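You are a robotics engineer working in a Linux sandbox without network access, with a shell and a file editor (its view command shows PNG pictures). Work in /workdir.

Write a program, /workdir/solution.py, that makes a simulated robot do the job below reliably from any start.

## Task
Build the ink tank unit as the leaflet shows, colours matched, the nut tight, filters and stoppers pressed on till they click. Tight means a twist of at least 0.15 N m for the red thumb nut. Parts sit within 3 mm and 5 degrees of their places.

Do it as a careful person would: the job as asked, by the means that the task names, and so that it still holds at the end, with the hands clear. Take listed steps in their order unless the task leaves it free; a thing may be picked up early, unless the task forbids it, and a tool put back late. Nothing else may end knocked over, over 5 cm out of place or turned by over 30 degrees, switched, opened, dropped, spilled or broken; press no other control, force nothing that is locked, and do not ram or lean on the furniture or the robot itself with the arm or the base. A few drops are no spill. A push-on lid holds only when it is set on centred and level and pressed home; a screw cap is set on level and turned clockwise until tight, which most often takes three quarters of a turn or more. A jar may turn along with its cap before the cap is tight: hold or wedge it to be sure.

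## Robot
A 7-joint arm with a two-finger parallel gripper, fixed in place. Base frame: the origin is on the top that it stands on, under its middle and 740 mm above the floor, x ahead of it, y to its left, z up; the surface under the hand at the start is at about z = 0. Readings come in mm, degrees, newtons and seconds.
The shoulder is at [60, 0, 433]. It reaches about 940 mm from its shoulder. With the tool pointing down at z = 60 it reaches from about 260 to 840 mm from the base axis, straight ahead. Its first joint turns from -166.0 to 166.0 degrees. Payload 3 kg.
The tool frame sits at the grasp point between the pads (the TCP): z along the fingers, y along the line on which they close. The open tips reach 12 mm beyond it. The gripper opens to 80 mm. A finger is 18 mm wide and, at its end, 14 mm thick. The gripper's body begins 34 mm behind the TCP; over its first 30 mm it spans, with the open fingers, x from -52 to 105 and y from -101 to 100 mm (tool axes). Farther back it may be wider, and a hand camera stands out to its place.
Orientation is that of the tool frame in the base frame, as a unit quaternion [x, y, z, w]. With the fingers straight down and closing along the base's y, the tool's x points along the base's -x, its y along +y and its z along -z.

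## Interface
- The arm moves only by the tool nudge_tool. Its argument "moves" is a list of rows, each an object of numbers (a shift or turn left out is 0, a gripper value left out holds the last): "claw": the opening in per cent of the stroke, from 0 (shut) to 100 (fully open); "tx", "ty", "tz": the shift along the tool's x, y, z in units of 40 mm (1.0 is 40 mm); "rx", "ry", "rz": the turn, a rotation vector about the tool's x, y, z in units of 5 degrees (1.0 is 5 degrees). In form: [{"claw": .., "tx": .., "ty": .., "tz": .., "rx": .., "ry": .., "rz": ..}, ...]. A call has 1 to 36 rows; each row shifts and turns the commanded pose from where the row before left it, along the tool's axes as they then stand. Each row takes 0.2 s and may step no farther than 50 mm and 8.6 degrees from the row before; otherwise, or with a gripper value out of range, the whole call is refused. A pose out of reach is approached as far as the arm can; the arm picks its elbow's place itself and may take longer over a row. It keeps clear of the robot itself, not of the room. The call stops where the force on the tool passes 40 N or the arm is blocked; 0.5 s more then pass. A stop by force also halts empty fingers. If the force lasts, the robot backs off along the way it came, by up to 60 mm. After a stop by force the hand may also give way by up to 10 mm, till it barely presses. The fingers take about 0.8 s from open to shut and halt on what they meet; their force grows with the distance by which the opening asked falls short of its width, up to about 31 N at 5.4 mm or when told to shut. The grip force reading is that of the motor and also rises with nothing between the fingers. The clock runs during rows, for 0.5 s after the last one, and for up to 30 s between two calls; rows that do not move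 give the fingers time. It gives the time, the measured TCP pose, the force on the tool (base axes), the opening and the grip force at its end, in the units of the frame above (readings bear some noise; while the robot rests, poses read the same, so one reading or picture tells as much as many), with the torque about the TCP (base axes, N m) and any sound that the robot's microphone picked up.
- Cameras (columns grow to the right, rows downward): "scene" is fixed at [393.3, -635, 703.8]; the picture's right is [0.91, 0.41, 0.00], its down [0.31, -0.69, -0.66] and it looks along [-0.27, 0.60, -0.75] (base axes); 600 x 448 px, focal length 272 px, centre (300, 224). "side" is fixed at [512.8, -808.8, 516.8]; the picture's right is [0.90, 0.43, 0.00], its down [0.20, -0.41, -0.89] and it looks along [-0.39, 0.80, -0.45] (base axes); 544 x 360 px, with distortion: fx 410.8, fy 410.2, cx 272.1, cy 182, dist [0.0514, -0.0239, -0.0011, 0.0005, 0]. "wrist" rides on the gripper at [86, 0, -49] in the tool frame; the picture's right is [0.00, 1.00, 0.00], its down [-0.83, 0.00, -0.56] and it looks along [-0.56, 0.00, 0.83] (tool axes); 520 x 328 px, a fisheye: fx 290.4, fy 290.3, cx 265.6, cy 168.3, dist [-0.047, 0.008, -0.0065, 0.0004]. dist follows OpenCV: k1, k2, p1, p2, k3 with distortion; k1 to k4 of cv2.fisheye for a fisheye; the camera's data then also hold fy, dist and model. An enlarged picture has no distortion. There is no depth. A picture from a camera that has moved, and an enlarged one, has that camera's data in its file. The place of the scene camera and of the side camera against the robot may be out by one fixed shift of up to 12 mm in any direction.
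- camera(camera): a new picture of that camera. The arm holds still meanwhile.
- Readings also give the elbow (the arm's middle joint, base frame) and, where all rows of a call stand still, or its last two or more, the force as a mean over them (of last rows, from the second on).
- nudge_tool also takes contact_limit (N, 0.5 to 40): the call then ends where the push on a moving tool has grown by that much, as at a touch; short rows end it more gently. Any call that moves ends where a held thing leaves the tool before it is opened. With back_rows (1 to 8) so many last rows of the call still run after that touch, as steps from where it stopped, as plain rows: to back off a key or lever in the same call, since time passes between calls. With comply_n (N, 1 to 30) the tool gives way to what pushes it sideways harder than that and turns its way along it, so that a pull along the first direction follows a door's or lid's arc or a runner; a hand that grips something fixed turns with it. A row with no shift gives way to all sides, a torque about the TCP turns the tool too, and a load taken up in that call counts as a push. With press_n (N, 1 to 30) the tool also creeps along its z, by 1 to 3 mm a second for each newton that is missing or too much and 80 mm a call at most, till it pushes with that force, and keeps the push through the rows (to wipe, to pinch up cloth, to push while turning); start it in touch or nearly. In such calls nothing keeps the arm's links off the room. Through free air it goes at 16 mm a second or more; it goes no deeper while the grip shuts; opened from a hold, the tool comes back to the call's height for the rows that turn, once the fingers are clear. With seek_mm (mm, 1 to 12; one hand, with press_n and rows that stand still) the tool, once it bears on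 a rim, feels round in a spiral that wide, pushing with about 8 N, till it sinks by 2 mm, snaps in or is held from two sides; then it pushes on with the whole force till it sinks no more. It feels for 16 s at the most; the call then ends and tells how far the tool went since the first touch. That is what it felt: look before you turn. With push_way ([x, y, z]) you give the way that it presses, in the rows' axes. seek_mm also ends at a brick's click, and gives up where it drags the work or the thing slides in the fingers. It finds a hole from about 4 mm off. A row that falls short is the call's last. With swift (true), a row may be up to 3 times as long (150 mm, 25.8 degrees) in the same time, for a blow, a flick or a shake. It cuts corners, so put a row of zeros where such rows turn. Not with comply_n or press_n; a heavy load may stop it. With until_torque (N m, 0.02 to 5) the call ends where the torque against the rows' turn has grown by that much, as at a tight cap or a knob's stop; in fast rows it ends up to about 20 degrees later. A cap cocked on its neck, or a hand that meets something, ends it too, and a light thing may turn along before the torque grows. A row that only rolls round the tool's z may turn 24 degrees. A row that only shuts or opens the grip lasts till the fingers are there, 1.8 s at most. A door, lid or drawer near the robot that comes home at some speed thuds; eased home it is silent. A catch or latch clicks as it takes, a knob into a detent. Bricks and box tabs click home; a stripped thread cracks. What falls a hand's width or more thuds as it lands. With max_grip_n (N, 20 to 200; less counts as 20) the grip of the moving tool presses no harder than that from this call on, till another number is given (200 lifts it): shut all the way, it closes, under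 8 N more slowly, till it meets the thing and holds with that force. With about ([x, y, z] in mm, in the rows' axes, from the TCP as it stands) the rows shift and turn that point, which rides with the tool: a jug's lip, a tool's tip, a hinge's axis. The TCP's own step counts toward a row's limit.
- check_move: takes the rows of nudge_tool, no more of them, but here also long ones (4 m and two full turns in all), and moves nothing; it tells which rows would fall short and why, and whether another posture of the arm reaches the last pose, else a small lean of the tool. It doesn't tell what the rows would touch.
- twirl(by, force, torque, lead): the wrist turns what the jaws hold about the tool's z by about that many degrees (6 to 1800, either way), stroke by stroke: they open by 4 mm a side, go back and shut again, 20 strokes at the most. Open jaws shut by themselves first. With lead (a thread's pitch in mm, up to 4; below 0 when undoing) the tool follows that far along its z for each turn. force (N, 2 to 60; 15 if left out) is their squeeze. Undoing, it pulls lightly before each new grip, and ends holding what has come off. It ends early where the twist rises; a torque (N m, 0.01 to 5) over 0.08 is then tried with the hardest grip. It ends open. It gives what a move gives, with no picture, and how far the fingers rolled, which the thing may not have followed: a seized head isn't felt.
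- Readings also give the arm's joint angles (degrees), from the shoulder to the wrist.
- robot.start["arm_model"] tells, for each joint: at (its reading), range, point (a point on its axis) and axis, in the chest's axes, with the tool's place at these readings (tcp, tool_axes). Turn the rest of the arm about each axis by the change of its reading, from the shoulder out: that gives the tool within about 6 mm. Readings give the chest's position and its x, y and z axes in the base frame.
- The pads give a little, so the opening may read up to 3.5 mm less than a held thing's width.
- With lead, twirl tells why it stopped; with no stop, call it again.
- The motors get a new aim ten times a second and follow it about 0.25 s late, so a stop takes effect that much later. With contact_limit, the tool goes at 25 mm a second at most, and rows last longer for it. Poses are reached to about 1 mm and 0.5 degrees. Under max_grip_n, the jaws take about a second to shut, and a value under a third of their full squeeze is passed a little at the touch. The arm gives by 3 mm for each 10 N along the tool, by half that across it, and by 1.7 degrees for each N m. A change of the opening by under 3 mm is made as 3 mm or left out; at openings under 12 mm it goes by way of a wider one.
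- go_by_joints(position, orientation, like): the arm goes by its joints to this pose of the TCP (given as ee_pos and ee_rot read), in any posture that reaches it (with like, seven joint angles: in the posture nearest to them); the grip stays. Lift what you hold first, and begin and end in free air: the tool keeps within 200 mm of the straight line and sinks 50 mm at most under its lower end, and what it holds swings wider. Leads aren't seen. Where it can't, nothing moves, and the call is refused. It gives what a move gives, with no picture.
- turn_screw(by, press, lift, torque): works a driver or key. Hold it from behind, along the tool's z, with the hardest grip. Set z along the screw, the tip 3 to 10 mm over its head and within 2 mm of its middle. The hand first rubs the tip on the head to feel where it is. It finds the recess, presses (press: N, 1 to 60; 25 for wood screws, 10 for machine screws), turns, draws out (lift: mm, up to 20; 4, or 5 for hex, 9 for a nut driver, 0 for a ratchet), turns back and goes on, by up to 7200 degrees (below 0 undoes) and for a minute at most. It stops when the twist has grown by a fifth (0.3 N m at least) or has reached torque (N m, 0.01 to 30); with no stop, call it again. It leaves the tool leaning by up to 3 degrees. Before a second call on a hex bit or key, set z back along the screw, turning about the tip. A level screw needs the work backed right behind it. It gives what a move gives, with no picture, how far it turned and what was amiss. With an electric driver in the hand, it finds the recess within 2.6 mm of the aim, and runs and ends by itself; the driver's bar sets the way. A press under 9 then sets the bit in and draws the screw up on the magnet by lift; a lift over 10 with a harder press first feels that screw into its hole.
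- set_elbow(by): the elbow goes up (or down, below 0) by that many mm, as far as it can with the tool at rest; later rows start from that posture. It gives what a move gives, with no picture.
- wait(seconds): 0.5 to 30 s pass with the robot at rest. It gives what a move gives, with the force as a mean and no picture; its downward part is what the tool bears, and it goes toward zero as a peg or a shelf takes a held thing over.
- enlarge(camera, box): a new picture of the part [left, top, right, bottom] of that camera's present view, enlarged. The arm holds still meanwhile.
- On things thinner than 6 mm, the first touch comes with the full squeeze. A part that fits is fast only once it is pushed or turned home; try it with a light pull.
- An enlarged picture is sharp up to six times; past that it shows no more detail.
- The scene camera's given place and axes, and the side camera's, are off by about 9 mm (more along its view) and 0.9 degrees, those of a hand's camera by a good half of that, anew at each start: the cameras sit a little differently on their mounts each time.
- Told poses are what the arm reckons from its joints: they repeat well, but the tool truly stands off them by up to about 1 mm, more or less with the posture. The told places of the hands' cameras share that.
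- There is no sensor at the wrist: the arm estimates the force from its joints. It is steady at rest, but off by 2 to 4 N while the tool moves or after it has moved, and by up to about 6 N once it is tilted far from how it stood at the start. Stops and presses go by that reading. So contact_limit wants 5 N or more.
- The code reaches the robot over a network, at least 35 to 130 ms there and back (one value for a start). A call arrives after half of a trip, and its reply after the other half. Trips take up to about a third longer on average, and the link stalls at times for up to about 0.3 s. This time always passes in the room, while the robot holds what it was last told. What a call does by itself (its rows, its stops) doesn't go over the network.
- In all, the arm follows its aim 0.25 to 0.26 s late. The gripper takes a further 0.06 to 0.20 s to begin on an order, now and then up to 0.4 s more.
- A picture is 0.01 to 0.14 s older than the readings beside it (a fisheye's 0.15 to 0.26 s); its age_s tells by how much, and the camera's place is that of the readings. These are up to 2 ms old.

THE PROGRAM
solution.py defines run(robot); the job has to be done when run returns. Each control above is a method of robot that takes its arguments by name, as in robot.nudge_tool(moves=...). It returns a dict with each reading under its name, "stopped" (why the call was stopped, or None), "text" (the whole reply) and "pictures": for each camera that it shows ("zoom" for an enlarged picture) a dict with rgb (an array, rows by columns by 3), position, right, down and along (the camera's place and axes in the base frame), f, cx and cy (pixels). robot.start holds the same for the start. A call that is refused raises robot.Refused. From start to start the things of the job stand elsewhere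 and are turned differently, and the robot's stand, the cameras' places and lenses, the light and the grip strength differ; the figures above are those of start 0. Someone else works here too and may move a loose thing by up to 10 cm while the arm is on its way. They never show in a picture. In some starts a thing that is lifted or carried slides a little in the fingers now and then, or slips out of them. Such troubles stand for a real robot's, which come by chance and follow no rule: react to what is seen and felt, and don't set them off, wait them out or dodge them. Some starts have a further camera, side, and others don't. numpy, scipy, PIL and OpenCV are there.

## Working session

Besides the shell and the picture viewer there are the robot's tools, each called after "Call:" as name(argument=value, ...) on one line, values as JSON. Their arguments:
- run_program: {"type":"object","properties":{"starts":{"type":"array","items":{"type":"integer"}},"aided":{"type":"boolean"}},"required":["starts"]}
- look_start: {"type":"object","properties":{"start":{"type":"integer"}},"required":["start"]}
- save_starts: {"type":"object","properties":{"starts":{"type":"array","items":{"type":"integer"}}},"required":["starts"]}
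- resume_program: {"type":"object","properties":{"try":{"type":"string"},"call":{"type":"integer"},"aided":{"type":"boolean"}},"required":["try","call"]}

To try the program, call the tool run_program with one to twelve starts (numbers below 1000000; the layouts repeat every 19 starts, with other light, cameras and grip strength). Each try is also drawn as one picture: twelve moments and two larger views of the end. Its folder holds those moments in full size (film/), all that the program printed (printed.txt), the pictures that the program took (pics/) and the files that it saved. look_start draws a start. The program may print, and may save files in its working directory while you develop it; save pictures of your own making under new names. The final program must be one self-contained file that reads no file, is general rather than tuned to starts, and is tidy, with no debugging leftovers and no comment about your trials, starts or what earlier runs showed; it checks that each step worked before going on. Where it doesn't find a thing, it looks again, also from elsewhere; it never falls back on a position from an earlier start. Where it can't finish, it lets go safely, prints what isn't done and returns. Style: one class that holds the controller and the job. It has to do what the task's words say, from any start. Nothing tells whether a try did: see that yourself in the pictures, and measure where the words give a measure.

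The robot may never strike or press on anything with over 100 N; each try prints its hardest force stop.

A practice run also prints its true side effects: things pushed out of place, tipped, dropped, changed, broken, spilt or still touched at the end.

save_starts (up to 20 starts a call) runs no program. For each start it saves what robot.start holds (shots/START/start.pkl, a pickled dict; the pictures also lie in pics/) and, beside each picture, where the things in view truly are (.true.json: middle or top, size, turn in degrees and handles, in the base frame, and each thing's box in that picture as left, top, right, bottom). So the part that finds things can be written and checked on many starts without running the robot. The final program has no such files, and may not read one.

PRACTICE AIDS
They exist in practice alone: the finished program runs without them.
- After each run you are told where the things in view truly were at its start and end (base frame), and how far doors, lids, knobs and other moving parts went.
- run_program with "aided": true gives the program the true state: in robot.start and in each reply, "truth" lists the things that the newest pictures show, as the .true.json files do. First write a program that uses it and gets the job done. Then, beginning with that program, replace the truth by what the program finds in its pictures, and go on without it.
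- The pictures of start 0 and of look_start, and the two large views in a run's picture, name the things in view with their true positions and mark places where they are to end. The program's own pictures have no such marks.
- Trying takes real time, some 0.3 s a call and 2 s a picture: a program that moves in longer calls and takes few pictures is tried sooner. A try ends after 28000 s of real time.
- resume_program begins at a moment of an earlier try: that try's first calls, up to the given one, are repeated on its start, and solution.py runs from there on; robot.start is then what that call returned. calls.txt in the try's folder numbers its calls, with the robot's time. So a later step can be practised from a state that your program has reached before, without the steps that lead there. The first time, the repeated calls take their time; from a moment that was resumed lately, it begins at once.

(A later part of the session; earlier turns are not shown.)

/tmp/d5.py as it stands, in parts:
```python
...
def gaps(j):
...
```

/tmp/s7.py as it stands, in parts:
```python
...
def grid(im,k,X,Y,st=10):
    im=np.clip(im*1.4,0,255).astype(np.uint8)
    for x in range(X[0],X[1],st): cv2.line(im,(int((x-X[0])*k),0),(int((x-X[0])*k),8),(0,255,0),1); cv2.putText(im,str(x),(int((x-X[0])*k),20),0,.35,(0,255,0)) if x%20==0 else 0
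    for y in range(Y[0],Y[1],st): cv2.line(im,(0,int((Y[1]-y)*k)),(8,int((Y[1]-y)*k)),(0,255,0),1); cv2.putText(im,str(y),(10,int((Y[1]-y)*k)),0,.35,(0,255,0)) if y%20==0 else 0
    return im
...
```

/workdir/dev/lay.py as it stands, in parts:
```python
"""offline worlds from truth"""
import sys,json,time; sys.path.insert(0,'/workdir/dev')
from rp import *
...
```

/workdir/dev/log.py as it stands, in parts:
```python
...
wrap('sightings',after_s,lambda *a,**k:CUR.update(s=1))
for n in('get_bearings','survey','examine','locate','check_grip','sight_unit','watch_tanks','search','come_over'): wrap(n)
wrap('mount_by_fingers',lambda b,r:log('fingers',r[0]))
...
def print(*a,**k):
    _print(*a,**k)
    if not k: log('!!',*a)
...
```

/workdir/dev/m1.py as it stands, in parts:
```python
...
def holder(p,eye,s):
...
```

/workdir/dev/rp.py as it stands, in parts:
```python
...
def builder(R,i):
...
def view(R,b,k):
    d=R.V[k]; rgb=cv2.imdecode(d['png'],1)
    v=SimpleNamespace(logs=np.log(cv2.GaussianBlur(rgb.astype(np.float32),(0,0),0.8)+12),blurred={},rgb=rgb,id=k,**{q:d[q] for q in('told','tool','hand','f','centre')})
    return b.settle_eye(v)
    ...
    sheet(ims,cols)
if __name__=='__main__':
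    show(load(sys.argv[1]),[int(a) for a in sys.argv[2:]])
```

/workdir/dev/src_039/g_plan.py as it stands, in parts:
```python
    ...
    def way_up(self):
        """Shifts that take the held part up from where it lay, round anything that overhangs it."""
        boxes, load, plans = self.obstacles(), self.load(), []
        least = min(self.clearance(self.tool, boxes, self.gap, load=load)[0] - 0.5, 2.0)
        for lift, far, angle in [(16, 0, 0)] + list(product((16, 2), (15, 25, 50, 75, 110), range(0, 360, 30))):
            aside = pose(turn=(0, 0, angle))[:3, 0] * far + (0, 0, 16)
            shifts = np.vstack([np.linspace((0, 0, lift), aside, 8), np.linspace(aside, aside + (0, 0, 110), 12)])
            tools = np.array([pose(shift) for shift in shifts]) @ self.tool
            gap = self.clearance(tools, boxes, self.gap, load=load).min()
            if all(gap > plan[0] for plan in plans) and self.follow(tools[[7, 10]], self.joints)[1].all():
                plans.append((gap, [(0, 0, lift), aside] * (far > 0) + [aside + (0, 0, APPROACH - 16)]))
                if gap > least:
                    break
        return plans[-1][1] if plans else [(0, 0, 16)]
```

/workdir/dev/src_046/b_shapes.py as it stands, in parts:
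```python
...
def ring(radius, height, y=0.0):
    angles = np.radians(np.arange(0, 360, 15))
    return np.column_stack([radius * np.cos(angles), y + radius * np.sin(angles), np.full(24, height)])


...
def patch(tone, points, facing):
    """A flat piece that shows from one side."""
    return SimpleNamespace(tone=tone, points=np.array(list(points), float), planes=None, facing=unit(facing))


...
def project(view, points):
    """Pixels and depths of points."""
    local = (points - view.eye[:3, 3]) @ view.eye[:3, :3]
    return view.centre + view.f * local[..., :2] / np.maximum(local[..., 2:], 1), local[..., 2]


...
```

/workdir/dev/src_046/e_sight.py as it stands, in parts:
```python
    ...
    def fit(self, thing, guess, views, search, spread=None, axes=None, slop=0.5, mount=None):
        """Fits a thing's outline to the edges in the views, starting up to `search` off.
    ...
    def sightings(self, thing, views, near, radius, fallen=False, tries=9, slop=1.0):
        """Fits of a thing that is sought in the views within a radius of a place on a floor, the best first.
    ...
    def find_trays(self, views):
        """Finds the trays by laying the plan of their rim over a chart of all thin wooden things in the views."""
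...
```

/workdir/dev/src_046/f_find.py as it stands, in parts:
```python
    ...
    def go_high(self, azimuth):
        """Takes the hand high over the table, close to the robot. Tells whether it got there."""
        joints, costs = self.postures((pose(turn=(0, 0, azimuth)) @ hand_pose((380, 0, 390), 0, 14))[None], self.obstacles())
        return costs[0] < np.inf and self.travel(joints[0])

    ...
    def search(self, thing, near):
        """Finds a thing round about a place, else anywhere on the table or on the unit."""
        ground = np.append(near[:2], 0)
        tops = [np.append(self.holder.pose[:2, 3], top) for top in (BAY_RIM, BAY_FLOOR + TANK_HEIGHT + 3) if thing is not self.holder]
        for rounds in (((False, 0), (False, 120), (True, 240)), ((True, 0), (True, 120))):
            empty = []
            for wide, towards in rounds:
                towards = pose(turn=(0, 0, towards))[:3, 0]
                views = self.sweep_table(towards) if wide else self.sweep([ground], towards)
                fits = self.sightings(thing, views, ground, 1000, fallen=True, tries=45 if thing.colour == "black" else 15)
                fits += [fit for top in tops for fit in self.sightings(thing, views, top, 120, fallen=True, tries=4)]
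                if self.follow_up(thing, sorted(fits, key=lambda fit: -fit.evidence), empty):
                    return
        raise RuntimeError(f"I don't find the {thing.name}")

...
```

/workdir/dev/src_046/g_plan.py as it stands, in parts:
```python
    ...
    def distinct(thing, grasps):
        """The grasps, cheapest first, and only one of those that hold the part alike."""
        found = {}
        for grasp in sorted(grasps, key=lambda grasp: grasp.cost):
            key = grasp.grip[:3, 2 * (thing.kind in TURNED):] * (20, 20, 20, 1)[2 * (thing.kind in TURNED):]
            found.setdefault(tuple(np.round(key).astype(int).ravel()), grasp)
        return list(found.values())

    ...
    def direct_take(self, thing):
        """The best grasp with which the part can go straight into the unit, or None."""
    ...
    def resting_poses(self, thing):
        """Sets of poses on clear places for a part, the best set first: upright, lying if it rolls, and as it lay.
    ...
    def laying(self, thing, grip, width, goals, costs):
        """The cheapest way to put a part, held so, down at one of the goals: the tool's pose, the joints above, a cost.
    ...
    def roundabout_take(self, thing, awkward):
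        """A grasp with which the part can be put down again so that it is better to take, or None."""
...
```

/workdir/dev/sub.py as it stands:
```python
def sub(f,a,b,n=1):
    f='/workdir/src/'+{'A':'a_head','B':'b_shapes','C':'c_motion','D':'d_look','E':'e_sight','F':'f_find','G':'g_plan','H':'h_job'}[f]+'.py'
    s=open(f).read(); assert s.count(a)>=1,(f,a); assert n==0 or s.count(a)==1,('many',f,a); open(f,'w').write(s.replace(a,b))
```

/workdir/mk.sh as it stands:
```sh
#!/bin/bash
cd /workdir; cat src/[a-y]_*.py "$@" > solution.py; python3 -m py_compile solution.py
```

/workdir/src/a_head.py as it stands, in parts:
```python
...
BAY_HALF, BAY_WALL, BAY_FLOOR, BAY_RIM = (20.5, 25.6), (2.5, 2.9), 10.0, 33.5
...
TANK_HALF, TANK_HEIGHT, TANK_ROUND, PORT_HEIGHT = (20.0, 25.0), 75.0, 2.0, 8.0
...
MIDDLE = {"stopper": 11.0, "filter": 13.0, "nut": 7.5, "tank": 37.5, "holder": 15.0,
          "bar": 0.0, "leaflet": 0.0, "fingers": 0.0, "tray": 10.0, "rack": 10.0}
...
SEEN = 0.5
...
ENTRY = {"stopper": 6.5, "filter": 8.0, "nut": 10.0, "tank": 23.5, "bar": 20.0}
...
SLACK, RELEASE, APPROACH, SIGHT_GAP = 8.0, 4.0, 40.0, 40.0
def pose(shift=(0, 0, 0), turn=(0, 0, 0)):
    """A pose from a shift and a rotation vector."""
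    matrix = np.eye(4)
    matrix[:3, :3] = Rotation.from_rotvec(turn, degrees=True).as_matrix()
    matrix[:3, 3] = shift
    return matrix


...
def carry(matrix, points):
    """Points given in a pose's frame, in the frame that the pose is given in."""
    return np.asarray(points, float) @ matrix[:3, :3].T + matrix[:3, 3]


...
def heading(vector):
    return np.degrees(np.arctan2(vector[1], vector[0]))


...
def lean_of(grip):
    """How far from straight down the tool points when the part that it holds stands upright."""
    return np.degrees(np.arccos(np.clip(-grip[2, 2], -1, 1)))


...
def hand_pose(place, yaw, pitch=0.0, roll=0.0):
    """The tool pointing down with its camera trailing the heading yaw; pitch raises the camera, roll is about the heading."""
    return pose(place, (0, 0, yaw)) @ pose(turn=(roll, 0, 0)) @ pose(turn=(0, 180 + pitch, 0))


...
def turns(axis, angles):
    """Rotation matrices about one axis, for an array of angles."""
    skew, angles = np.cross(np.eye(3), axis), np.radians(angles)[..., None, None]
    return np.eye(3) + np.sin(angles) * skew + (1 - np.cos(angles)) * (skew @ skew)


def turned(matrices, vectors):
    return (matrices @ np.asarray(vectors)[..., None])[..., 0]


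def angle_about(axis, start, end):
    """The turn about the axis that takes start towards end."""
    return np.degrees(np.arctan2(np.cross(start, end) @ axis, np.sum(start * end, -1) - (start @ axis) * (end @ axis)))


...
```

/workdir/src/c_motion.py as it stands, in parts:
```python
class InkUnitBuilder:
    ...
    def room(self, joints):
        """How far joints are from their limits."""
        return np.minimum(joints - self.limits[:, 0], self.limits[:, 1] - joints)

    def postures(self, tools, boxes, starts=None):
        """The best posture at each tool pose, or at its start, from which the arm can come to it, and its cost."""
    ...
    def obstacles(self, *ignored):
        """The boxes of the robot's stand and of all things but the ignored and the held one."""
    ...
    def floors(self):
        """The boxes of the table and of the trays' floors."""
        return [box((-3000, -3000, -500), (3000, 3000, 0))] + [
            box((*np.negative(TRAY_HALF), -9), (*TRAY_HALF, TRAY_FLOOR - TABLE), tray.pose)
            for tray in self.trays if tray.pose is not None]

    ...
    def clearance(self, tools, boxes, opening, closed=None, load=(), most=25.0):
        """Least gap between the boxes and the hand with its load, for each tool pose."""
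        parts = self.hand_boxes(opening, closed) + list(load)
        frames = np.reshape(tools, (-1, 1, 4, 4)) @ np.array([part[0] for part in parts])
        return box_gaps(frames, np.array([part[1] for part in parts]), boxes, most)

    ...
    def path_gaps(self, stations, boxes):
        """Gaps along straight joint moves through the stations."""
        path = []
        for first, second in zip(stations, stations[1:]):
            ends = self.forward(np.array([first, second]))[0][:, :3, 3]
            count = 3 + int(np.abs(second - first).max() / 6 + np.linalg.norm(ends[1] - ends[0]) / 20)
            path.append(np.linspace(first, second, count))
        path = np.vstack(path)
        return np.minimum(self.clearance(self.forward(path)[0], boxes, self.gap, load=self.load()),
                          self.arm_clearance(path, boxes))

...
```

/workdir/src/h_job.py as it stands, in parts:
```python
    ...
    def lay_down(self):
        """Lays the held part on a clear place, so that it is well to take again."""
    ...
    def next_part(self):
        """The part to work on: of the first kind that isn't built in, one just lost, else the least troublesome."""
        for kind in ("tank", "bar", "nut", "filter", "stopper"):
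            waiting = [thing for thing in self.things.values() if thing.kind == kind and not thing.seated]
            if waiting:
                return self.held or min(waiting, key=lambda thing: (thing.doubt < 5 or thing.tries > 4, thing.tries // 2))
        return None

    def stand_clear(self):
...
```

```bash
cd /workdir && awk 'length>120 {print FILENAME":"FNR":"$0}' src/*.py | sed 's/^src\///'
```

```text
a_head.py:131:    """The tool pointing down with its camera trailing the heading yaw; pitch raises the camera, roll is about the heading."""
a_head.py:158:    between = a * outer + b * inner + branch * np.sqrt(np.where(left < -0.01, np.nan, np.abs(left))) * np.cross(outer, inner)
b_shapes.py:30:    return np.vstack([ring(radius, height) for radius, foot, top, _, _ in TURNED[kind] for height in np.linspace(foot, top, 9)])
b_shapes.py:80:        return [patch("white", product((0.5 - x, x - 0.5), (0.1 - y, y - 0.1), [z]), up), patch("dark", ring(BAR_HOLE, z), up)]
b_shapes.py:90:        return [patch("lit wood", points, up) for points in tops + [ring(radius, top, y) + (x, 0, 0) for x, y, radius, top in cylinders]]
b_shapes.py:108:        found += [solid(None, product(ends, (-y, y), (8, BAY_RIM))), patch("white", product(ends, (-y, y), [BAY_RIM]), up)]
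b_shapes.py:110:        found.append(patch("dark", product(middle + BAY_HALF[0] * np.array((-1, 1)), (-BAY_HALF[1], BAY_HALF[1]), [BAY_RIM]), up))
b_shapes.py:169:        points = part.points[loop[side]] + sides[side] * (1 - (np.cumsum(lengths)[side] - along) / lengths[side])[:, None]
b_shapes.py:178:    return SimpleNamespace(places=places, pixels=project(view, places)[0], normals=np.vstack(normals), tones=np.array(tones, str))
b_shapes.py:205:    """For each contour point, how far out along its normal the best edge of its tone lies, and its strength (0 to 1)."""
c_motion.py:82:        cosine = (fore @ fore + upper @ upper - np.sum(reach * reach, -1)) / (2 * np.linalg.norm(fore) * np.linalg.norm(upper))
c_motion.py:92:                swivel = angle_about(axes[2], axes[1], turned(turns(axes[1], -lean) @ turns(axes[0], -pan) @ rest, axes[1]))
c_motion.py:97:        costs = (np.sum(12 / np.maximum(room, 1), -1) + (joints[..., 2] / 45) ** 2 + (joints[..., 4] / 90) ** 2 + (aside / 25) ** 2
c_motion.py:264:            lifts = [pose((*out * unit(tool[:2, 3] - self.pivots[0, :2]), max(0.0, height - tool[2, 3]))) @ tool for tool in tools]
c_motion.py:314:            hops = int(np.ceil(np.max((np.abs(second - first) - 0.5) / (50, 50, 50, 50, 50, 50, 100 if self.held else 400))))
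d_look.py:38:        around, screens = target + 10 * np.array([(0, 0, 0), (1, 0, 0), (-1, 0, 0), (0, 1, 0), (0, -1, 0)]), self.obstacles(*ignored)
e_sight.py:30:        blocks = {part.name: self.solids(part.kind, frame @ offset, min(part.doubt, 2)) for part, offset in group if len(group) > 1}
e_sight.py:76:        mean, prior = np.zeros(len(state)), np.diag(np.concatenate([spread, np.ones(6), np.full(2 * len(shown), slop)]) ** -2.0)
e_sight.py:90:                slopes = view.f / depths * (sideways - np.sum(sideways * rays, 1, keepdims=True) / depths * view.eye[:3, 2])
e_sight.py:119:            rests = [(lying, 8, 360), ((0, 0, 0), MIDDLE[kind], 1), ((0, 180, 0), TURNED[kind][-1][2] - MIDDLE[kind], 1)]
e_sight.py:121:            sides = [((0, way, 0), TANK_HALF[0], 360) for way in (90, -90)] + [((way, 0, 0), TANK_HALF[1], 360) for way in (90, -90)]
e_sight.py:131:        """Poses on the floor within a radius of a place at which the thing's outline agrees with the view, each with how well."""
e_sight.py:163:                agreement = contrasts(view, contour, pixels[some] - pixels[some].mean(axis=0), max(1.2, 0.8 * grain * scale))
e_sight.py:175:        frames = [pose(middle, (0, 0, yaw)) @ pose(-middle) @ guess for yaw in np.linspace(-1, 1, 5) * YAW_STEP.get(thing.kind, 20)]
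e_sight.py:176:        agreement = np.array([contrasts(view, self.contour(view, thing, frame, grain), shifts, max(1.2, step)) for frame in frames])
e_sight.py:188:        return [gap > -8 or thing.tries > 0 and self.over_seat(thing, frame) is not None for gap, frame in zip(gaps, frames)]
e_sight.py:199:            beside = [other for other in tried if np.linalg.norm(self.middle(thing, guess) - self.middle(thing, other)) < size]
e_sight.py:228:            chart = np.maximum(chart, cv2.remap(wood, project(view, spots)[0].astype(np.float32), None, cv2.INTER_LINEAR))
e_sight.py:233:            match = cv2.matchTemplate(chart, cv2.polylines(np.zeros((145, 145), np.float32), [loop], True, 1), cv2.TM_CCORR)
f_find.py:6:        joints, costs = self.postures((pose(turn=(0, 0, azimuth)) @ hand_pose((380, 0, 390), 0, 14))[None], self.obstacles())
f_find.py:73:                fits = self.sightings(thing, views, self.holder.pose[:3, 3], 750, tries=45 if thing.colour == "black" else 12)
f_find.py:84:        self.known_ground, self.holder.home = cv2.convexHull(np.array(places, np.float32)[:, :2].copy()), self.holder.pose
f_find.py:91:            frame = pose(middle, (0, 0, heading(frame[:3, 2]))) @ pose(turn=(0, slope, 0)) @ pose((0, 0, -MIDDLE[thing.kind]))
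f_find.py:125:            if fit.share > SEEN - 0.12 and len(empty) < count + 3 and all(np.linalg.norm(spot - other) > 20 for other in empty):
f_find.py:136:        tops = [np.append(self.holder.pose[:2, 3], top) for top in (BAY_RIM, BAY_FLOOR + TANK_HEIGHT + 3) if thing is not self.holder]
f_find.py:142:                fits = self.sightings(thing, views, ground, 1000, fallen=True, tries=45 if thing.colour == "black" else 15)
g_plan.py:5:        """For tool poses that are come at from `rise` back, as a rule above: the joints there, and a cost (inf: barred)."""
g_plan.py:30:            rims = [np.array([np.insert([share, 1], axis, side) for side in (-1, 1) for share in np.linspace(-0.8, 0.8, 9)])
g_plan.py:38:            return [(frame[:3, axis], 2 * BAR_HALF[axis], along, list(product((-9, 0, 9), (-2, 2), (-2, 2))), 0) for axis in (1, 2)]
g_plan.py:57:            skews = [(0, roll) for roll in rolls[:5 if kind == "bar" else 3 if lying else 1]] + [(-18, 0), (18, 0)] * lying
g_plan.py:84:                        cost = penalty + rank / len(places) + abs(pitch) / 25 + abs(skew) / 5 + abs(roll) / 3 + rise / 8 + 20 / bite ** 2
g_plan.py:85:                        found.append(SimpleNamespace(tool=tool, grip=grip, width=width, span=span, opening=span + SLACK, cost=cost))
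g_plan.py:109:            joints[barred], costs[barred] = self.ways_down(tools[barred], boxes, opening, APPROACH, closed=width, back=backed)
g_plan.py:171:        spots = np.array([spot for spot in carry(self.holder.pose, list(product(range(-520, 521, 40), range(-280, 281, 40), [0])))
g_plan.py:178:            if gaps[index] > -70 * (thing.kind == "bar") and all(np.linalg.norm(spots[index] - spot) > 70 for spot in chosen):
g_plan.py:194:            goals = np.array([turn @ frame for spot in spots for turn in spun(pose((*spot[:2], self.floor_at(spot))), 20)])
g_plan.py:195:            grasps = self.distinct(thing, [grasp for grasp in self.grasps(thing.kind, goals[0]) if lean_of(grasp.grip) < 55])
g_plan.py:196:            grasps = [grasp for grasp in grasps if self.clearance(grasp.tool, self.floors(), grasp.opening, most=1.0)[0] > 0]
g_plan.py:224:                return SimpleNamespace(tool=tools[some[extra.argmin()]], joints=joints[extra.argmin()], cost=extra.min())
g_plan.py:243:        return self.riders(carrier) + [part for part in self.things.values() if carrier.colour == "wood" and part.kind in ENTRY
g_plan.py:277:            gap = self.clearance(np.array([pose(shift) for shift in shifts]) @ self.tool, boxes, self.gap, load=load).min()
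g_plan.py:280:            stations = [pose(shift) @ self.tool for shift in [(0, 0, lift), aside] * (far > 0) + [aside + (0, 0, APPROACH - 16)]]
g_plan.py:281:            rows = [row for start, end in zip([self.tool] + stations, stations) for row in self.rows(end, 10.0, start=start)]
h_job.py:77:        trials += [((x, 0, z), 2, (1.2, 1.2, 1.2, 6, 6, 6)) for x, z in product((-9, 9), repeat=2) if thing.kind in TURNED]
h_job.py:92:        plan = next(filter(None, (self.laying(thing, thing.grip, thing.width, *rests) for rests in self.resting_poses(thing))), None)
h_job.py:101:        """Whether the unit has been moved so near the robot's stand or the leaflet that the hand lacks room round it."""
h_job.py:103:        here, there = box_gaps(raised(np.array([[self.holder.pose], [self.holder.home]]), 195), np.array([(125.0, 125.0, 135.0)]), boxes)
h_job.py:109:        steps = np.array([pose(start[:3, 3] + share * way, share * turn) @ pose(-start[:3, 3]) for share in np.linspace(0, 1, 11)])
h_job.py:160:        fit = best_of(self.fit(self.holder, level, [view], search, (3, 3, 0.4, 0.05, 0.05, 1), slop=0.05) for search in (0, 6))
h_job.py:338:                return self.held or min(waiting, key=lambda thing: (thing.doubt < 5 or thing.tries > 4, thing.tries // 2))
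h_job.py:348:        for step in (self.recover, lambda: self.held and self.lay_down(), set_down, lambda: self.go_high(heading(self.tool[:3, 3]))):
```

```bash
cd /workdir && cp -r src dev/src_047 && cat > dev/wrap.py <<'EOF'
import glob,re,ast
def tree(): return ast.dump(ast.parse(''.join(open(f).read() for f in sorted(glob.glob('/workdir/src/[a-y]_*.py')))))
before=tree()
for f in sorted(glob.glob('/workdir/src/[a-y]_*.py')):
    out=[]
    for l in open(f).read().split('\n'):
        if len(l)<=120: out.append(l); continue
        if '"""' in l: print('MANUAL',f[-12:],l); out.append(l); continue
        stack=[];c=[];q=False
        for i,ch in enumerate(l):
            if ch=='"': q=not q
            if q: continue
            if ch in '([{': stack.append(i+1)
            elif ch in ')]}' and stack: stack.pop()
            elif ch==' ' and stack:
                rest=l[i+1:]
                pri=0 if rest.startswith('for ') else 0.2 if rest.startswith(('if ','and ','or ')) else 0.4 if l[i-1]==',' and not re.match(r'[\w, ]+ in ',rest) else 0.6 if rest[:2] in('+ ','@ ','- ') else 0.8 if rest[:2] in('* ','/ ') else None
                if pri is not None and i<=120 and stack[-1]+len(rest)<=120: c.append((len(stack)+pri+stack[-1]/60,-i,stack[-1]))
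        if not c or min(c)[2]>62: print('MANUAL',f[-12:],l); out.append(l); continue
        _,i,ind=min(c); i=-i
        out+=[l[:i],' '*ind+l[i+1:]]; print(out[-2]); print(out[-1])
    open(f,'w').write('\n'.join(out))
assert tree()==before
EOF
python3 dev/wrap.py > /tmp/w.txt; grep -v MANUAL /tmp/w.txt; echo; grep MANUAL /tmp/w.txt
```

```text
    return np.vstack([ring(radius, height) for radius, foot, top, _, _ in TURNED[kind]
                      for height in np.linspace(foot, top, 9)])
        return [patch("white", product((0.5 - x, x - 0.5), (0.1 - y, y - 0.1), [z]), up),
                patch("dark", ring(BAR_HOLE, z), up)]
        return [patch("lit wood", points, up)
                for points in tops + [ring(radius, top, y) + (x, 0, 0) for x, y, radius, top in cylinders]]
        found += [solid(None, product(ends, (-y, y), (8, BAY_RIM))),
                  patch("white", product(ends, (-y, y), [BAY_RIM]), up)]
        found.append(patch("dark", product(middle + BAY_HALF[0] * np.array((-1, 1)), (-BAY_HALF[1], BAY_HALF[1]),
                                           [BAY_RIM]), up))
        points = part.points[loop[side]] + sides[side] * (1
                                                          - (np.cumsum(lengths)[side] - along) / lengths[side])[:, None]
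    return SimpleNamespace(places=places, pixels=project(view, places)[0], normals=np.vstack(normals),
                           tones=np.array(tones, str))
        cosine = (fore @ fore + upper @ upper
                  - np.sum(reach * reach, -1)) / (2 * np.linalg.norm(fore) * np.linalg.norm(upper))
                swivel = angle_about(axes[2], axes[1],
                                     turned(turns(axes[1], -lean) @ turns(axes[0], -pan) @ rest, axes[1]))
        costs = (np.sum(12 / np.maximum(room, 1), -1) + (joints[..., 2] / 45) ** 2 + (joints[..., 4] / 90) ** 2
                 + (aside / 25) ** 2
            lifts = [pose((*out * unit(tool[:2, 3] - self.pivots[0, :2]), max(0.0, height - tool[2, 3]))) @ tool
                     for tool in tools]
            hops = int(np.ceil(np.max((np.abs(second - first) - 0.5)
                                      / (50, 50, 50, 50, 50, 50, 100 if self.held else 400))))
        around, screens = target + 10 * np.array([(0, 0, 0), (1, 0, 0), (-1, 0, 0), (0, 1, 0),
                                                  (0, -1, 0)]), self.obstacles(*ignored)
        blocks = {part.name: self.solids(part.kind, frame @ offset, min(part.doubt, 2))
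                  for part, offset in group if len(group) > 1}
                slopes = view.f / depths * (sideways
                                            - np.sum(sideways * rays, 1, keepdims=True) / depths * view.eye[:3, 2])
            rests = [(lying, 8, 360), ((0, 0, 0), MIDDLE[kind], 1),
                     ((0, 180, 0), TURNED[kind][-1][2] - MIDDLE[kind], 1)]
            sides = [((0, way, 0), TANK_HALF[0], 360)
                     for way in (90, -90)] + [((way, 0, 0), TANK_HALF[1], 360) for way in (90, -90)]
                agreement = contrasts(view, contour, pixels[some] - pixels[some].mean(axis=0),
                                      max(1.2, 0.8 * grain * scale))
        frames = [pose(middle, (0, 0, yaw)) @ pose(-middle) @ guess
                  for yaw in np.linspace(-1, 1, 5) * YAW_STEP.get(thing.kind, 20)]
        agreement = np.array([contrasts(view, self.contour(view, thing, frame, grain), shifts, max(1.2, step))
                              for frame in frames])
        return [gap > -8 or thing.tries > 0 and self.over_seat(thing, frame) is not None
                for gap, frame in zip(gaps, frames)]
            beside = [other for other in tried
                      if np.linalg.norm(self.middle(thing, guess) - self.middle(thing, other)) < size]
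            chart = np.maximum(chart,
                               cv2.remap(wood, project(view, spots)[0].astype(np.float32), None, cv2.INTER_LINEAR))
            match = cv2.matchTemplate(chart, cv2.polylines(np.zeros((145, 145), np.float32), [loop], True, 1),
                                      cv2.TM_CCORR)
        joints, costs = self.postures((pose(turn=(0, 0, azimuth)) @ hand_pose((380, 0, 390), 0, 14))[None],
                                      self.obstacles())
                fits = self.sightings(thing, views, self.holder.pose[:3, 3], 750, tries=45
                                      if thing.colour == "black" else 12)
            frame = pose(middle,
                         (0, 0, heading(frame[:3, 2]))) @ pose(turn=(0, slope, 0)) @ pose((0, 0, -MIDDLE[thing.kind]))
        tops = [np.append(self.holder.pose[:2, 3], top)
                for top in (BAY_RIM, BAY_FLOOR + TANK_HEIGHT + 3) if thing is not self.holder]
                fits = self.sightings(thing, views, ground, 1000, fallen=True, tries=45
                                      if thing.colour == "black" else 15)
            rims = [np.array([np.insert([share, 1], axis, side) for side in (-1, 1)
                              for share in np.linspace(-0.8, 0.8, 9)])
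            return [(frame[:3, axis], 2 * BAR_HALF[axis], along, list(product((-9, 0, 9), (-2, 2), (-2, 2))), 0)
                    for axis in (1, 2)]
            skews = [(0, roll)
                     for roll in rolls[:5 if kind == "bar" else 3 if lying else 1]] + [(-18, 0), (18, 0)] * lying
                        found.append(SimpleNamespace(tool=tool, grip=grip, width=width, span=span, opening=span + SLACK,
                                                     cost=cost))
            joints[barred], costs[barred] = self.ways_down(tools[barred], boxes, opening, APPROACH, closed=width,
                                                           back=backed)
        spots = np.array([spot for spot in carry(self.holder.pose,
                                                 list(product(range(-520, 521, 40), range(-280, 281, 40), [0])))
            goals = np.array([turn @ frame for spot in spots
                              for turn in spun(pose((*spot[:2], self.floor_at(spot))), 20)])
            grasps = self.distinct(thing,
                                   [grasp for grasp in self.grasps(thing.kind, goals[0]) if lean_of(grasp.grip) < 55])
            grasps = [grasp
                      for grasp in grasps if self.clearance(grasp.tool, self.floors(), grasp.opening, most=1.0)[0] > 0]
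                return SimpleNamespace(tool=tools[some[extra.argmin()]], joints=joints[extra.argmin()],
                                       cost=extra.min())
        return self.riders(carrier) + [part for part in self.things.values() if carrier.colour == "wood"
                                       and part.kind in ENTRY
            gap = self.clearance(np.array([pose(shift) for shift in shifts]) @ self.tool, boxes, self.gap,
                                 load=load).min()
            stations = [pose(shift) @ self.tool
                        for shift in [(0, 0, lift), aside] * (far > 0) + [aside + (0, 0, APPROACH - 16)]]
            rows = [row for start, end in zip([self.tool] + stations, stations)
                    for row in self.rows(end, 10.0, start=start)]
        trials += [((x, 0, z), 2, (1.2, 1.2, 1.2, 6, 6, 6))
                   for x, z in product((-9, 9), repeat=2) if thing.kind in TURNED]
        plan = next(filter(None, (self.laying(thing, thing.grip, thing.width, *rests)
                                  for rests in self.resting_poses(thing))), None)
        here, there = box_gaps(raised(np.array([[self.holder.pose], [self.holder.home]]), 195),
                               np.array([(125.0, 125.0, 135.0)]), boxes)
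        steps = np.array([pose(start[:3, 3] + share * way, share * turn) @ pose(-start[:3, 3])
                          for share in np.linspace(0, 1, 11)])
        fit = best_of(self.fit(self.holder, level, [view], search, (3, 3, 0.4, 0.05, 0.05, 1), slop=0.05)
                      for search in (0, 6))
                return self.held or min(waiting,
                                        key=lambda thing: (thing.doubt < 5 or thing.tries > 4, thing.tries // 2))
        for step in (self.recover, lambda: self.held
                     and self.lay_down(), set_down, lambda: self.go_high(heading(self.tool[:3, 3]))):

MANUAL rc/a_head.py     """The tool pointing down with its camera trailing the heading yaw; pitch raises the camera, roll is about the heading."""
MANUAL rc/a_head.py     between = a * outer + b * inner + branch * np.sqrt(np.where(left < -0.01, np.nan, np.abs(left))) * np.cross(outer, inner)
MANUAL /b_shapes.py     """For each contour point, how far out along its normal the best edge of its tone lies, and its strength (0 to 1)."""
MANUAL c/e_sight.py         mean, prior = np.zeros(len(state)), np.diag(np.concatenate([spread, np.ones(6), np.full(2 * len(shown), slop)]) ** -2.0)
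MANUAL c/e_sight.py         """Poses on the floor within a radius of a place at which the thing's outline agrees with the view, each with how well."""
MANUAL rc/f_find.py         self.known_ground, self.holder.home = cv2.convexHull(np.array(places, np.float32)[:, :2].copy()), self.holder.pose
MANUAL rc/f_find.py             if fit.share > SEEN - 0.12 and len(empty) < count + 3 and all(np.linalg.norm(spot - other) > 20 for other in empty):
MANUAL rc/g_plan.py         """For tool poses that are come at from `rise` back, as a rule above: the joints there, and a cost (inf: barred)."""
MANUAL rc/g_plan.py                         cost = penalty + rank / len(places) + abs(pitch) / 25 + abs(skew) / 5 + abs(roll) / 3 + rise / 8 + 20 / bite ** 2
MANUAL rc/g_plan.py             if gaps[index] > -70 * (thing.kind == "bar") and all(np.linalg.norm(spots[index] - spot) > 70 for spot in chosen):
MANUAL src/h_job.py         """Whether the unit has been moved so near the robot's stand or the leaflet that the hand lacks room round it."""
```

```bash
cd /workdir && python3 - <<'EOF'
import sys; sys.path.insert(0,'/workdir/dev')
from sub import sub
sub('A','''    """The tool pointing down with its camera trailing the heading yaw; pitch raises the camera, roll is about the heading."""''',
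'''    """The tool pointing down, its camera trailing the heading yaw; pitch raises the camera, roll tips it aside."""''')
sub('A','''    between = a * outer + b * inner + branch * np.sqrt(np.where(left < -0.01, np.nan, np.abs(left))) * np.cross(outer, inner)
''','''    c = branch * np.sqrt(np.where(left < -0.01, np.nan, np.abs(left)))
    between = a * outer + b * inner + c * np.cross(outer, inner)
''')
sub('B','''"""For each contour point, how far out along its normal the best edge of its tone lies, and its strength (0 to 1)."""''',
'''"""For each contour point, how far out along its normal the best edge of its tone lies, and how strong it is."""''')
sub('B','''        return [patch("lit wood", points, up)
                for points in tops + [ring(radius, top, y) + (x, 0, 0) for x, y, radius, top in cylinders]]
''','''        tops += [ring(radius, top, y) + (x, 0, 0) for x, y, radius, top in cylinders]
        return [patch("lit wood", points, up) for points in tops]
''')
sub('B','''        found.append(patch("dark", product(middle + BAY_HALF[0] * np.array((-1, 1)), (-BAY_HALF[1], BAY_HALF[1]),
                                           [BAY_RIM]), up))
''','''        mouth = product((middle - BAY_HALF[0], middle + BAY_HALF[0]), (-BAY_HALF[1], BAY_HALF[1]), [BAY_RIM])
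        found.append(patch("dark", mouth, up))
''')
sub('B','''        points = part.points[loop[side]] + sides[side] * (1
                                                          - (np.cumsum(lengths)[side] - along) / lengths[side])[:, None]
''','''        share = 1 - (np.cumsum(lengths)[side] - along) / lengths[side]
        points = part.points[loop[side]] + sides[side] * share[:, None]
''')
sub('C','''        cosine = (fore @ fore + upper @ upper
                  - np.sum(reach * reach, -1)) / (2 * np.linalg.norm(fore) * np.linalg.norm(upper))
''','''        cosine = ((fore @ fore + upper @ upper - np.sum(reach * reach, -1))
                  / (2 * np.linalg.norm(fore) * np.linalg.norm(upper)))
''')
sub('C','''                swivel = angle_about(axes[2], axes[1],
                                     turned(turns(axes[1], -lean) @ turns(axes[0], -pan) @ rest, axes[1]))
''','''                across = turned(turns(axes[1], -lean) @ turns(axes[0], -pan) @ rest, axes[1])
                swivel = angle_about(axes[2], axes[1], across)
''')
sub('C','''                 + (aside / 25) ** 2
                 + np.maximum(-joints[..., 1] - 20, 0) / 5 + np.maximum''','''                 + (aside / 25) ** 2 + np.maximum(-joints[..., 1] - 20, 0) / 5
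                 + np.maximum''')
sub('C','''        for first, second in zip(stations, stations[1:]):
            hops = int(np.ceil(np.max((np.abs(second - first) - 0.5)
                                      / (50, 50, 50, 50, 50, 50, 100 if self.held else 400))))
''','''        strides = (50, 50, 50, 50, 50, 50, 100 if self.held else 400)
        for first, second in zip(stations, stations[1:]):
            hops = int(np.ceil(np.max((np.abs(second - first) - 0.5) / strides)))
''')
sub('D','''        around, screens = target + 10 * np.array([(0, 0, 0), (1, 0, 0), (-1, 0, 0), (0, 1, 0),
                                                  (0, -1, 0)]), self.obstacles(*ignored)
''','''        around = target + 10 * np.array([(0, 0, 0), (1, 0, 0), (-1, 0, 0), (0, 1, 0), (0, -1, 0)])
        screens = self.obstacles(*ignored)
''')
sub('E','''        mean, prior = np.zeros(len(state)), np.diag(np.concatenate([spread, np.ones(6), np.full(2 * len(shown), slop)]) ** -2.0)
''','''        mean = np.zeros(len(state))
        prior = np.diag(np.concatenate([spread, np.ones(6), np.full(2 * len(shown), slop)]) ** -2.0)
''')
sub('E','''                slopes = view.f / depths * (sideways
                                            - np.sum(sideways * rays, 1, keepdims=True) / depths * view.eye[:3, 2])
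''','''                askew = np.sum(sideways * rays, 1, keepdims=True) / depths
                slopes = view.f / depths * (sideways - askew * view.eye[:3, 2])
''')
sub('E','''            sides = [((0, way, 0), TANK_HALF[0], 360)
                     for way in (90, -90)] + [((way, 0, 0), TANK_HALF[1], 360) for way in (90, -90)]
''','''            sides = [((0, way, 0), TANK_HALF[0], 360) for way in (90, -90)]
            sides += [((way, 0, 0), TANK_HALF[1], 360) for way in (90, -90)]
''')
sub('E','''"""Poses on the floor within a radius of a place at which the thing's outline agrees with the view, each with how well."""''',
'''"""Poses on the floor round a place at which the thing's outline agrees with the view, each with how well."""''')
sub('E','''            chart = np.maximum(chart,
                               cv2.remap(wood, project(view, spots)[0].astype(np.float32), None, cv2.INTER_LINEAR))
''','''            pixels = project(view, spots)[0].astype(np.float32)
            chart = np.maximum(chart, cv2.remap(wood, pixels, None, cv2.INTER_LINEAR))
''')
sub('E','''            match = cv2.matchTemplate(chart, cv2.polylines(np.zeros((145, 145), np.float32), [loop], True, 1),
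                                      cv2.TM_CCORR)
''','''            plan = cv2.polylines(np.zeros((145, 145), np.float32), [loop], True, 1)
            match = cv2.matchTemplate(chart, plan, cv2.TM_CCORR)
''')
sub('F','''        joints, costs = self.postures((pose(turn=(0, 0, azimuth)) @ hand_pose((380, 0, 390), 0, 14))[None],
                                      self.obstacles())
''','''        goal = pose(turn=(0, 0, azimuth)) @ hand_pose((380, 0, 390), 0, 14)
        joints, costs = self.postures(goal[None], self.obstacles())
''')
sub('F','''                fits = self.sightings(thing, views, self.holder.pose[:3, 3], 750, tries=45
                                      if thing.colour == "black" else 12)
''','''                tries = 45 if thing.colour == "black" else 12
                fits = self.sightings(thing, views, self.holder.pose[:3, 3], 750, tries=tries)
''')
sub('F','''        self.known_ground, self.holder.home = cv2.convexHull(np.array(places, np.float32)[:, :2].copy()), self.holder.pose
''','''        self.known_ground = cv2.convexHull(np.array(places, np.float32)[:, :2].copy())
        self.holder.home = self.holder.pose
''')
sub('F','''            frame = pose(middle,
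                         (0, 0, heading(frame[:3, 2]))) @ pose(turn=(0, slope, 0)) @ pose((0, 0, -MIDDLE[thing.kind]))
''','''            frame = (pose(middle, (0, 0, heading(frame[:3, 2]))) @ pose(turn=(0, slope, 0))
                     @ pose((0, 0, -MIDDLE[thing.kind])))
''')
sub('F','''            if fit.share > SEEN - 0.12 and len(empty) < count + 3 and all(np.linalg.norm(spot - other) > 20 for other in empty):
''','''            fresh = all(np.linalg.norm(spot - other) > 20 for other in empty)
            if fresh and fit.share > SEEN - 0.12 and len(empty) < count + 3:
''')
sub('F','''                fits = self.sightings(thing, views, ground, 1000, fallen=True, tries=45
                                      if thing.colour == "black" else 15)
''','''                fits = self.sightings(thing, views, ground, 1000, fallen=True, tries=tries)
''')
sub('F','''        ground = np.append(near[:2], 0)
        tops''','''        ground, tries = np.append(near[:2], 0), 45 if thing.colour == "black" else 15
        tops''')
sub('G','''"""For tool poses that are come at from `rise` back, as a rule above: the joints there, and a cost (inf: barred)."""''',
'''"""For tool poses that are come at from `rise` above or behind: the joints there and a cost (inf: barred)."""''')
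sub('G','''            rims = [np.array([np.insert([share, 1], axis, side) for side in (-1, 1)
                              for share in np.linspace(-0.8, 0.8, 9)])
''','''            shares = np.linspace(-0.8, 0.8, 9)
            rims = [np.array([np.insert([share, 1], axis, side) for side in (-1, 1) for share in shares])
''')
sub('G','''            skews = [(0, roll)
                     for roll in rolls[:5 if kind == "bar" else 3 if lying else 1]] + [(-18, 0), (18, 0)] * lying
''','''            skews = [(0, roll) for roll in rolls[:5 if kind == "bar" else 3 if lying else 1]]
            skews += [(-18, 0), (18, 0)] * lying
''')
sub('G','''                        cost = penalty + rank / len(places) + abs(pitch) / 25 + abs(skew) / 5 + abs(roll) / 3 + rise / 8 + 20 / bite ** 2
                        found.append(SimpleNamespace(tool=tool, grip=grip, width=width, span=span, opening=span + SLACK,
                                                     cost=cost))
''','''                        cost = (penalty + rank / len(places) + abs(pitch) / 25 + abs(skew) / 5 + abs(roll) / 3
                                + rise / 8 + 20 / bite ** 2)
                        found.append(SimpleNamespace(tool=tool, grip=grip, width=width, span=span,
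                                                     opening=span + SLACK, cost=cost))
''')
sub('G','''        spots = np.array([spot for spot in carry(self.holder.pose,
                                                 list(product(range(-520, 521, 40), range(-280, 281, 40), [0])))
                          if cv2.pointPolygonTest(self.known_ground, (spot[0], spot[1]), True) > 25])
''','''        grid = carry(self.holder.pose, list(product(range(-520, 521, 40), range(-280, 281, 40), [0])))
        spots = grid[[cv2.pointPolygonTest(self.known_ground, (x, y), True) > 25 for x, y, _ in grid]]
''')
sub('G','''            if gaps[index] > -70 * (thing.kind == "bar") and all(np.linalg.norm(spots[index] - spot) > 70 for spot in chosen):
''','''            apart = all(np.linalg.norm(spots[index] - spot) > 70 for spot in chosen)
            if apart and gaps[index] > -70 * (thing.kind == "bar"):
''')
sub('G','''            grasps = self.distinct(thing,
                                   [grasp for grasp in self.grasps(thing.kind, goals[0]) if lean_of(grasp.grip) < 55])
            grasps = [grasp
                      for grasp in grasps if self.clearance(grasp.tool, self.floors(), grasp.opening, most=1.0)[0] > 0]
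''','''            grasps = [grasp for grasp in self.grasps(thing.kind, goals[0]) if lean_of(grasp.grip) < 55]
            grasps = [grasp for grasp in self.distinct(thing, grasps)
                      if self.clearance(grasp.tool, self.floors(), grasp.opening, most=1.0)[0] > 0]
''')
sub('G','''                return SimpleNamespace(tool=tools[some[extra.argmin()]], joints=joints[extra.argmin()],
                                       cost=extra.min())
''','''                best = extra.argmin()
                return SimpleNamespace(tool=tools[some[best]], joints=joints[best], cost=extra[best])
''')
sub('G','''if carrier.colour == "wood"
                                       and part.kind in ENTRY
                                       and on_tray''','''if carrier.colour == "wood"
                                       and part.kind in ENTRY and on_tray''')
sub('G','''            gap = self.clearance(np.array([pose(shift) for shift in shifts]) @ self.tool, boxes, self.gap,
                                 load=load).min()
''','''            tools = np.array([pose(shift) for shift in shifts]) @ self.tool
            gap = self.clearance(tools, boxes, self.gap, load=load).min()
''')
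sub('H','trials','cases',0)
sub('H','''        plan = next(filter(None, (self.laying(thing, thing.grip, thing.width, *rests)
                                  for rests in self.resting_poses(thing))), None)
''','''        plans = (self.laying(thing, thing.grip, thing.width, *rests) for rests in self.resting_poses(thing))
        plan = next(filter(None, plans), None)
''')
sub('H','''            if waiting:
                return self.held or min(waiting,
                                        key=lambda thing: (thing.doubt < 5 or thing.tries > 4, thing.tries // 2))
''','''            waiting.sort(key=lambda thing: (thing.doubt < 5 or thing.tries > 4, thing.tries // 2))
            if waiting:
                return self.held or waiting[0]
''')
sub('H','''        for step in (self.recover, lambda: self.held
                     and self.lay_down(), set_down, lambda: self.go_high(heading(self.tool[:3, 3]))):
''','''        for step in (self.recover, lambda: self.held and self.lay_down(), set_down,
                     lambda: self.go_high(heading(self.tool[:3, 3]))):
''')
EOF
./mk.sh dev/log.py; awk 'length>120 {print FILENAME":"FNR":"$0}' src/*.py
cat > /tmp/eq.py <<'EOF'
import sys,glob,pickle,hashlib
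code=open('/workdir/dev/rp.py').read().replace("/workdir/src/",sys.argv[1]).replace("__name__=='__main__'","False")
exec(code)
out=[]
for run in('047_start88','047_start83'):
    R=load(run); n={}
    for i,f in enumerate(R.F):
        key=(f['fn'],f['name'].split()[-1],f['tag']); n[key]=n.get(key,0)+1
        if n[key]>1 or f['tag'] in('survey','get_bearings') and f['fn']=='sightings' and f['name'] not in('cyan tank',): continue
        b=builder(R,i); t=b.things[f['name']]
        if f['fn']=='take':
            for g in (b.direct_take(t),b.roundabout_take(t,0)): out.append(None if g is None else g.tool.round(3).tolist())
        else:
            V=[view(R,b,k) for k in f['views']]
            if f['fn']=='fit': out.append(b.fit(t,f['guess'],V,*f['args'],**f['kw']).pose.round(3).tolist())
            else:
                out.append([x.pose.round(3).tolist() for x in b.sightings(t,V,*f['args'],**f['kw'])[:2]])
                if f['tag']=='survey': b.find_trays(V); out.append([x.pose.round(3).tolist() for x in b.trays])
print(len(out),hashlib.md5(repr(out).encode()).hexdigest())
EOF
(python3 /tmp/eq.py /workdir/src/ & python3 /tmp/eq.py /workdir/dev/src_047/; wait)
```

```text
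src/h_job.py:103:        """Whether the unit has been moved so near the robot's stand or the leaflet that the hand lacks room round it."""
85 30d6f0db42fecfababd85bfdd5dddd8d
85 30d6f0db42fecfababd85bfdd5dddd8d
```

```bash
cd /workdir && python3 - <<'EOF'
import sys; sys.path.insert(0,'/workdir/dev')
from sub import sub
sub('H',"Whether the unit has been moved so near the robot's stand or the leaflet that the hand lacks room round it.","Whether the unit has been moved so near the robot's stand or the leaflet that the hand lacks room.")
EOF
./mk.sh dev/log.py
```

```text
(no output)
```

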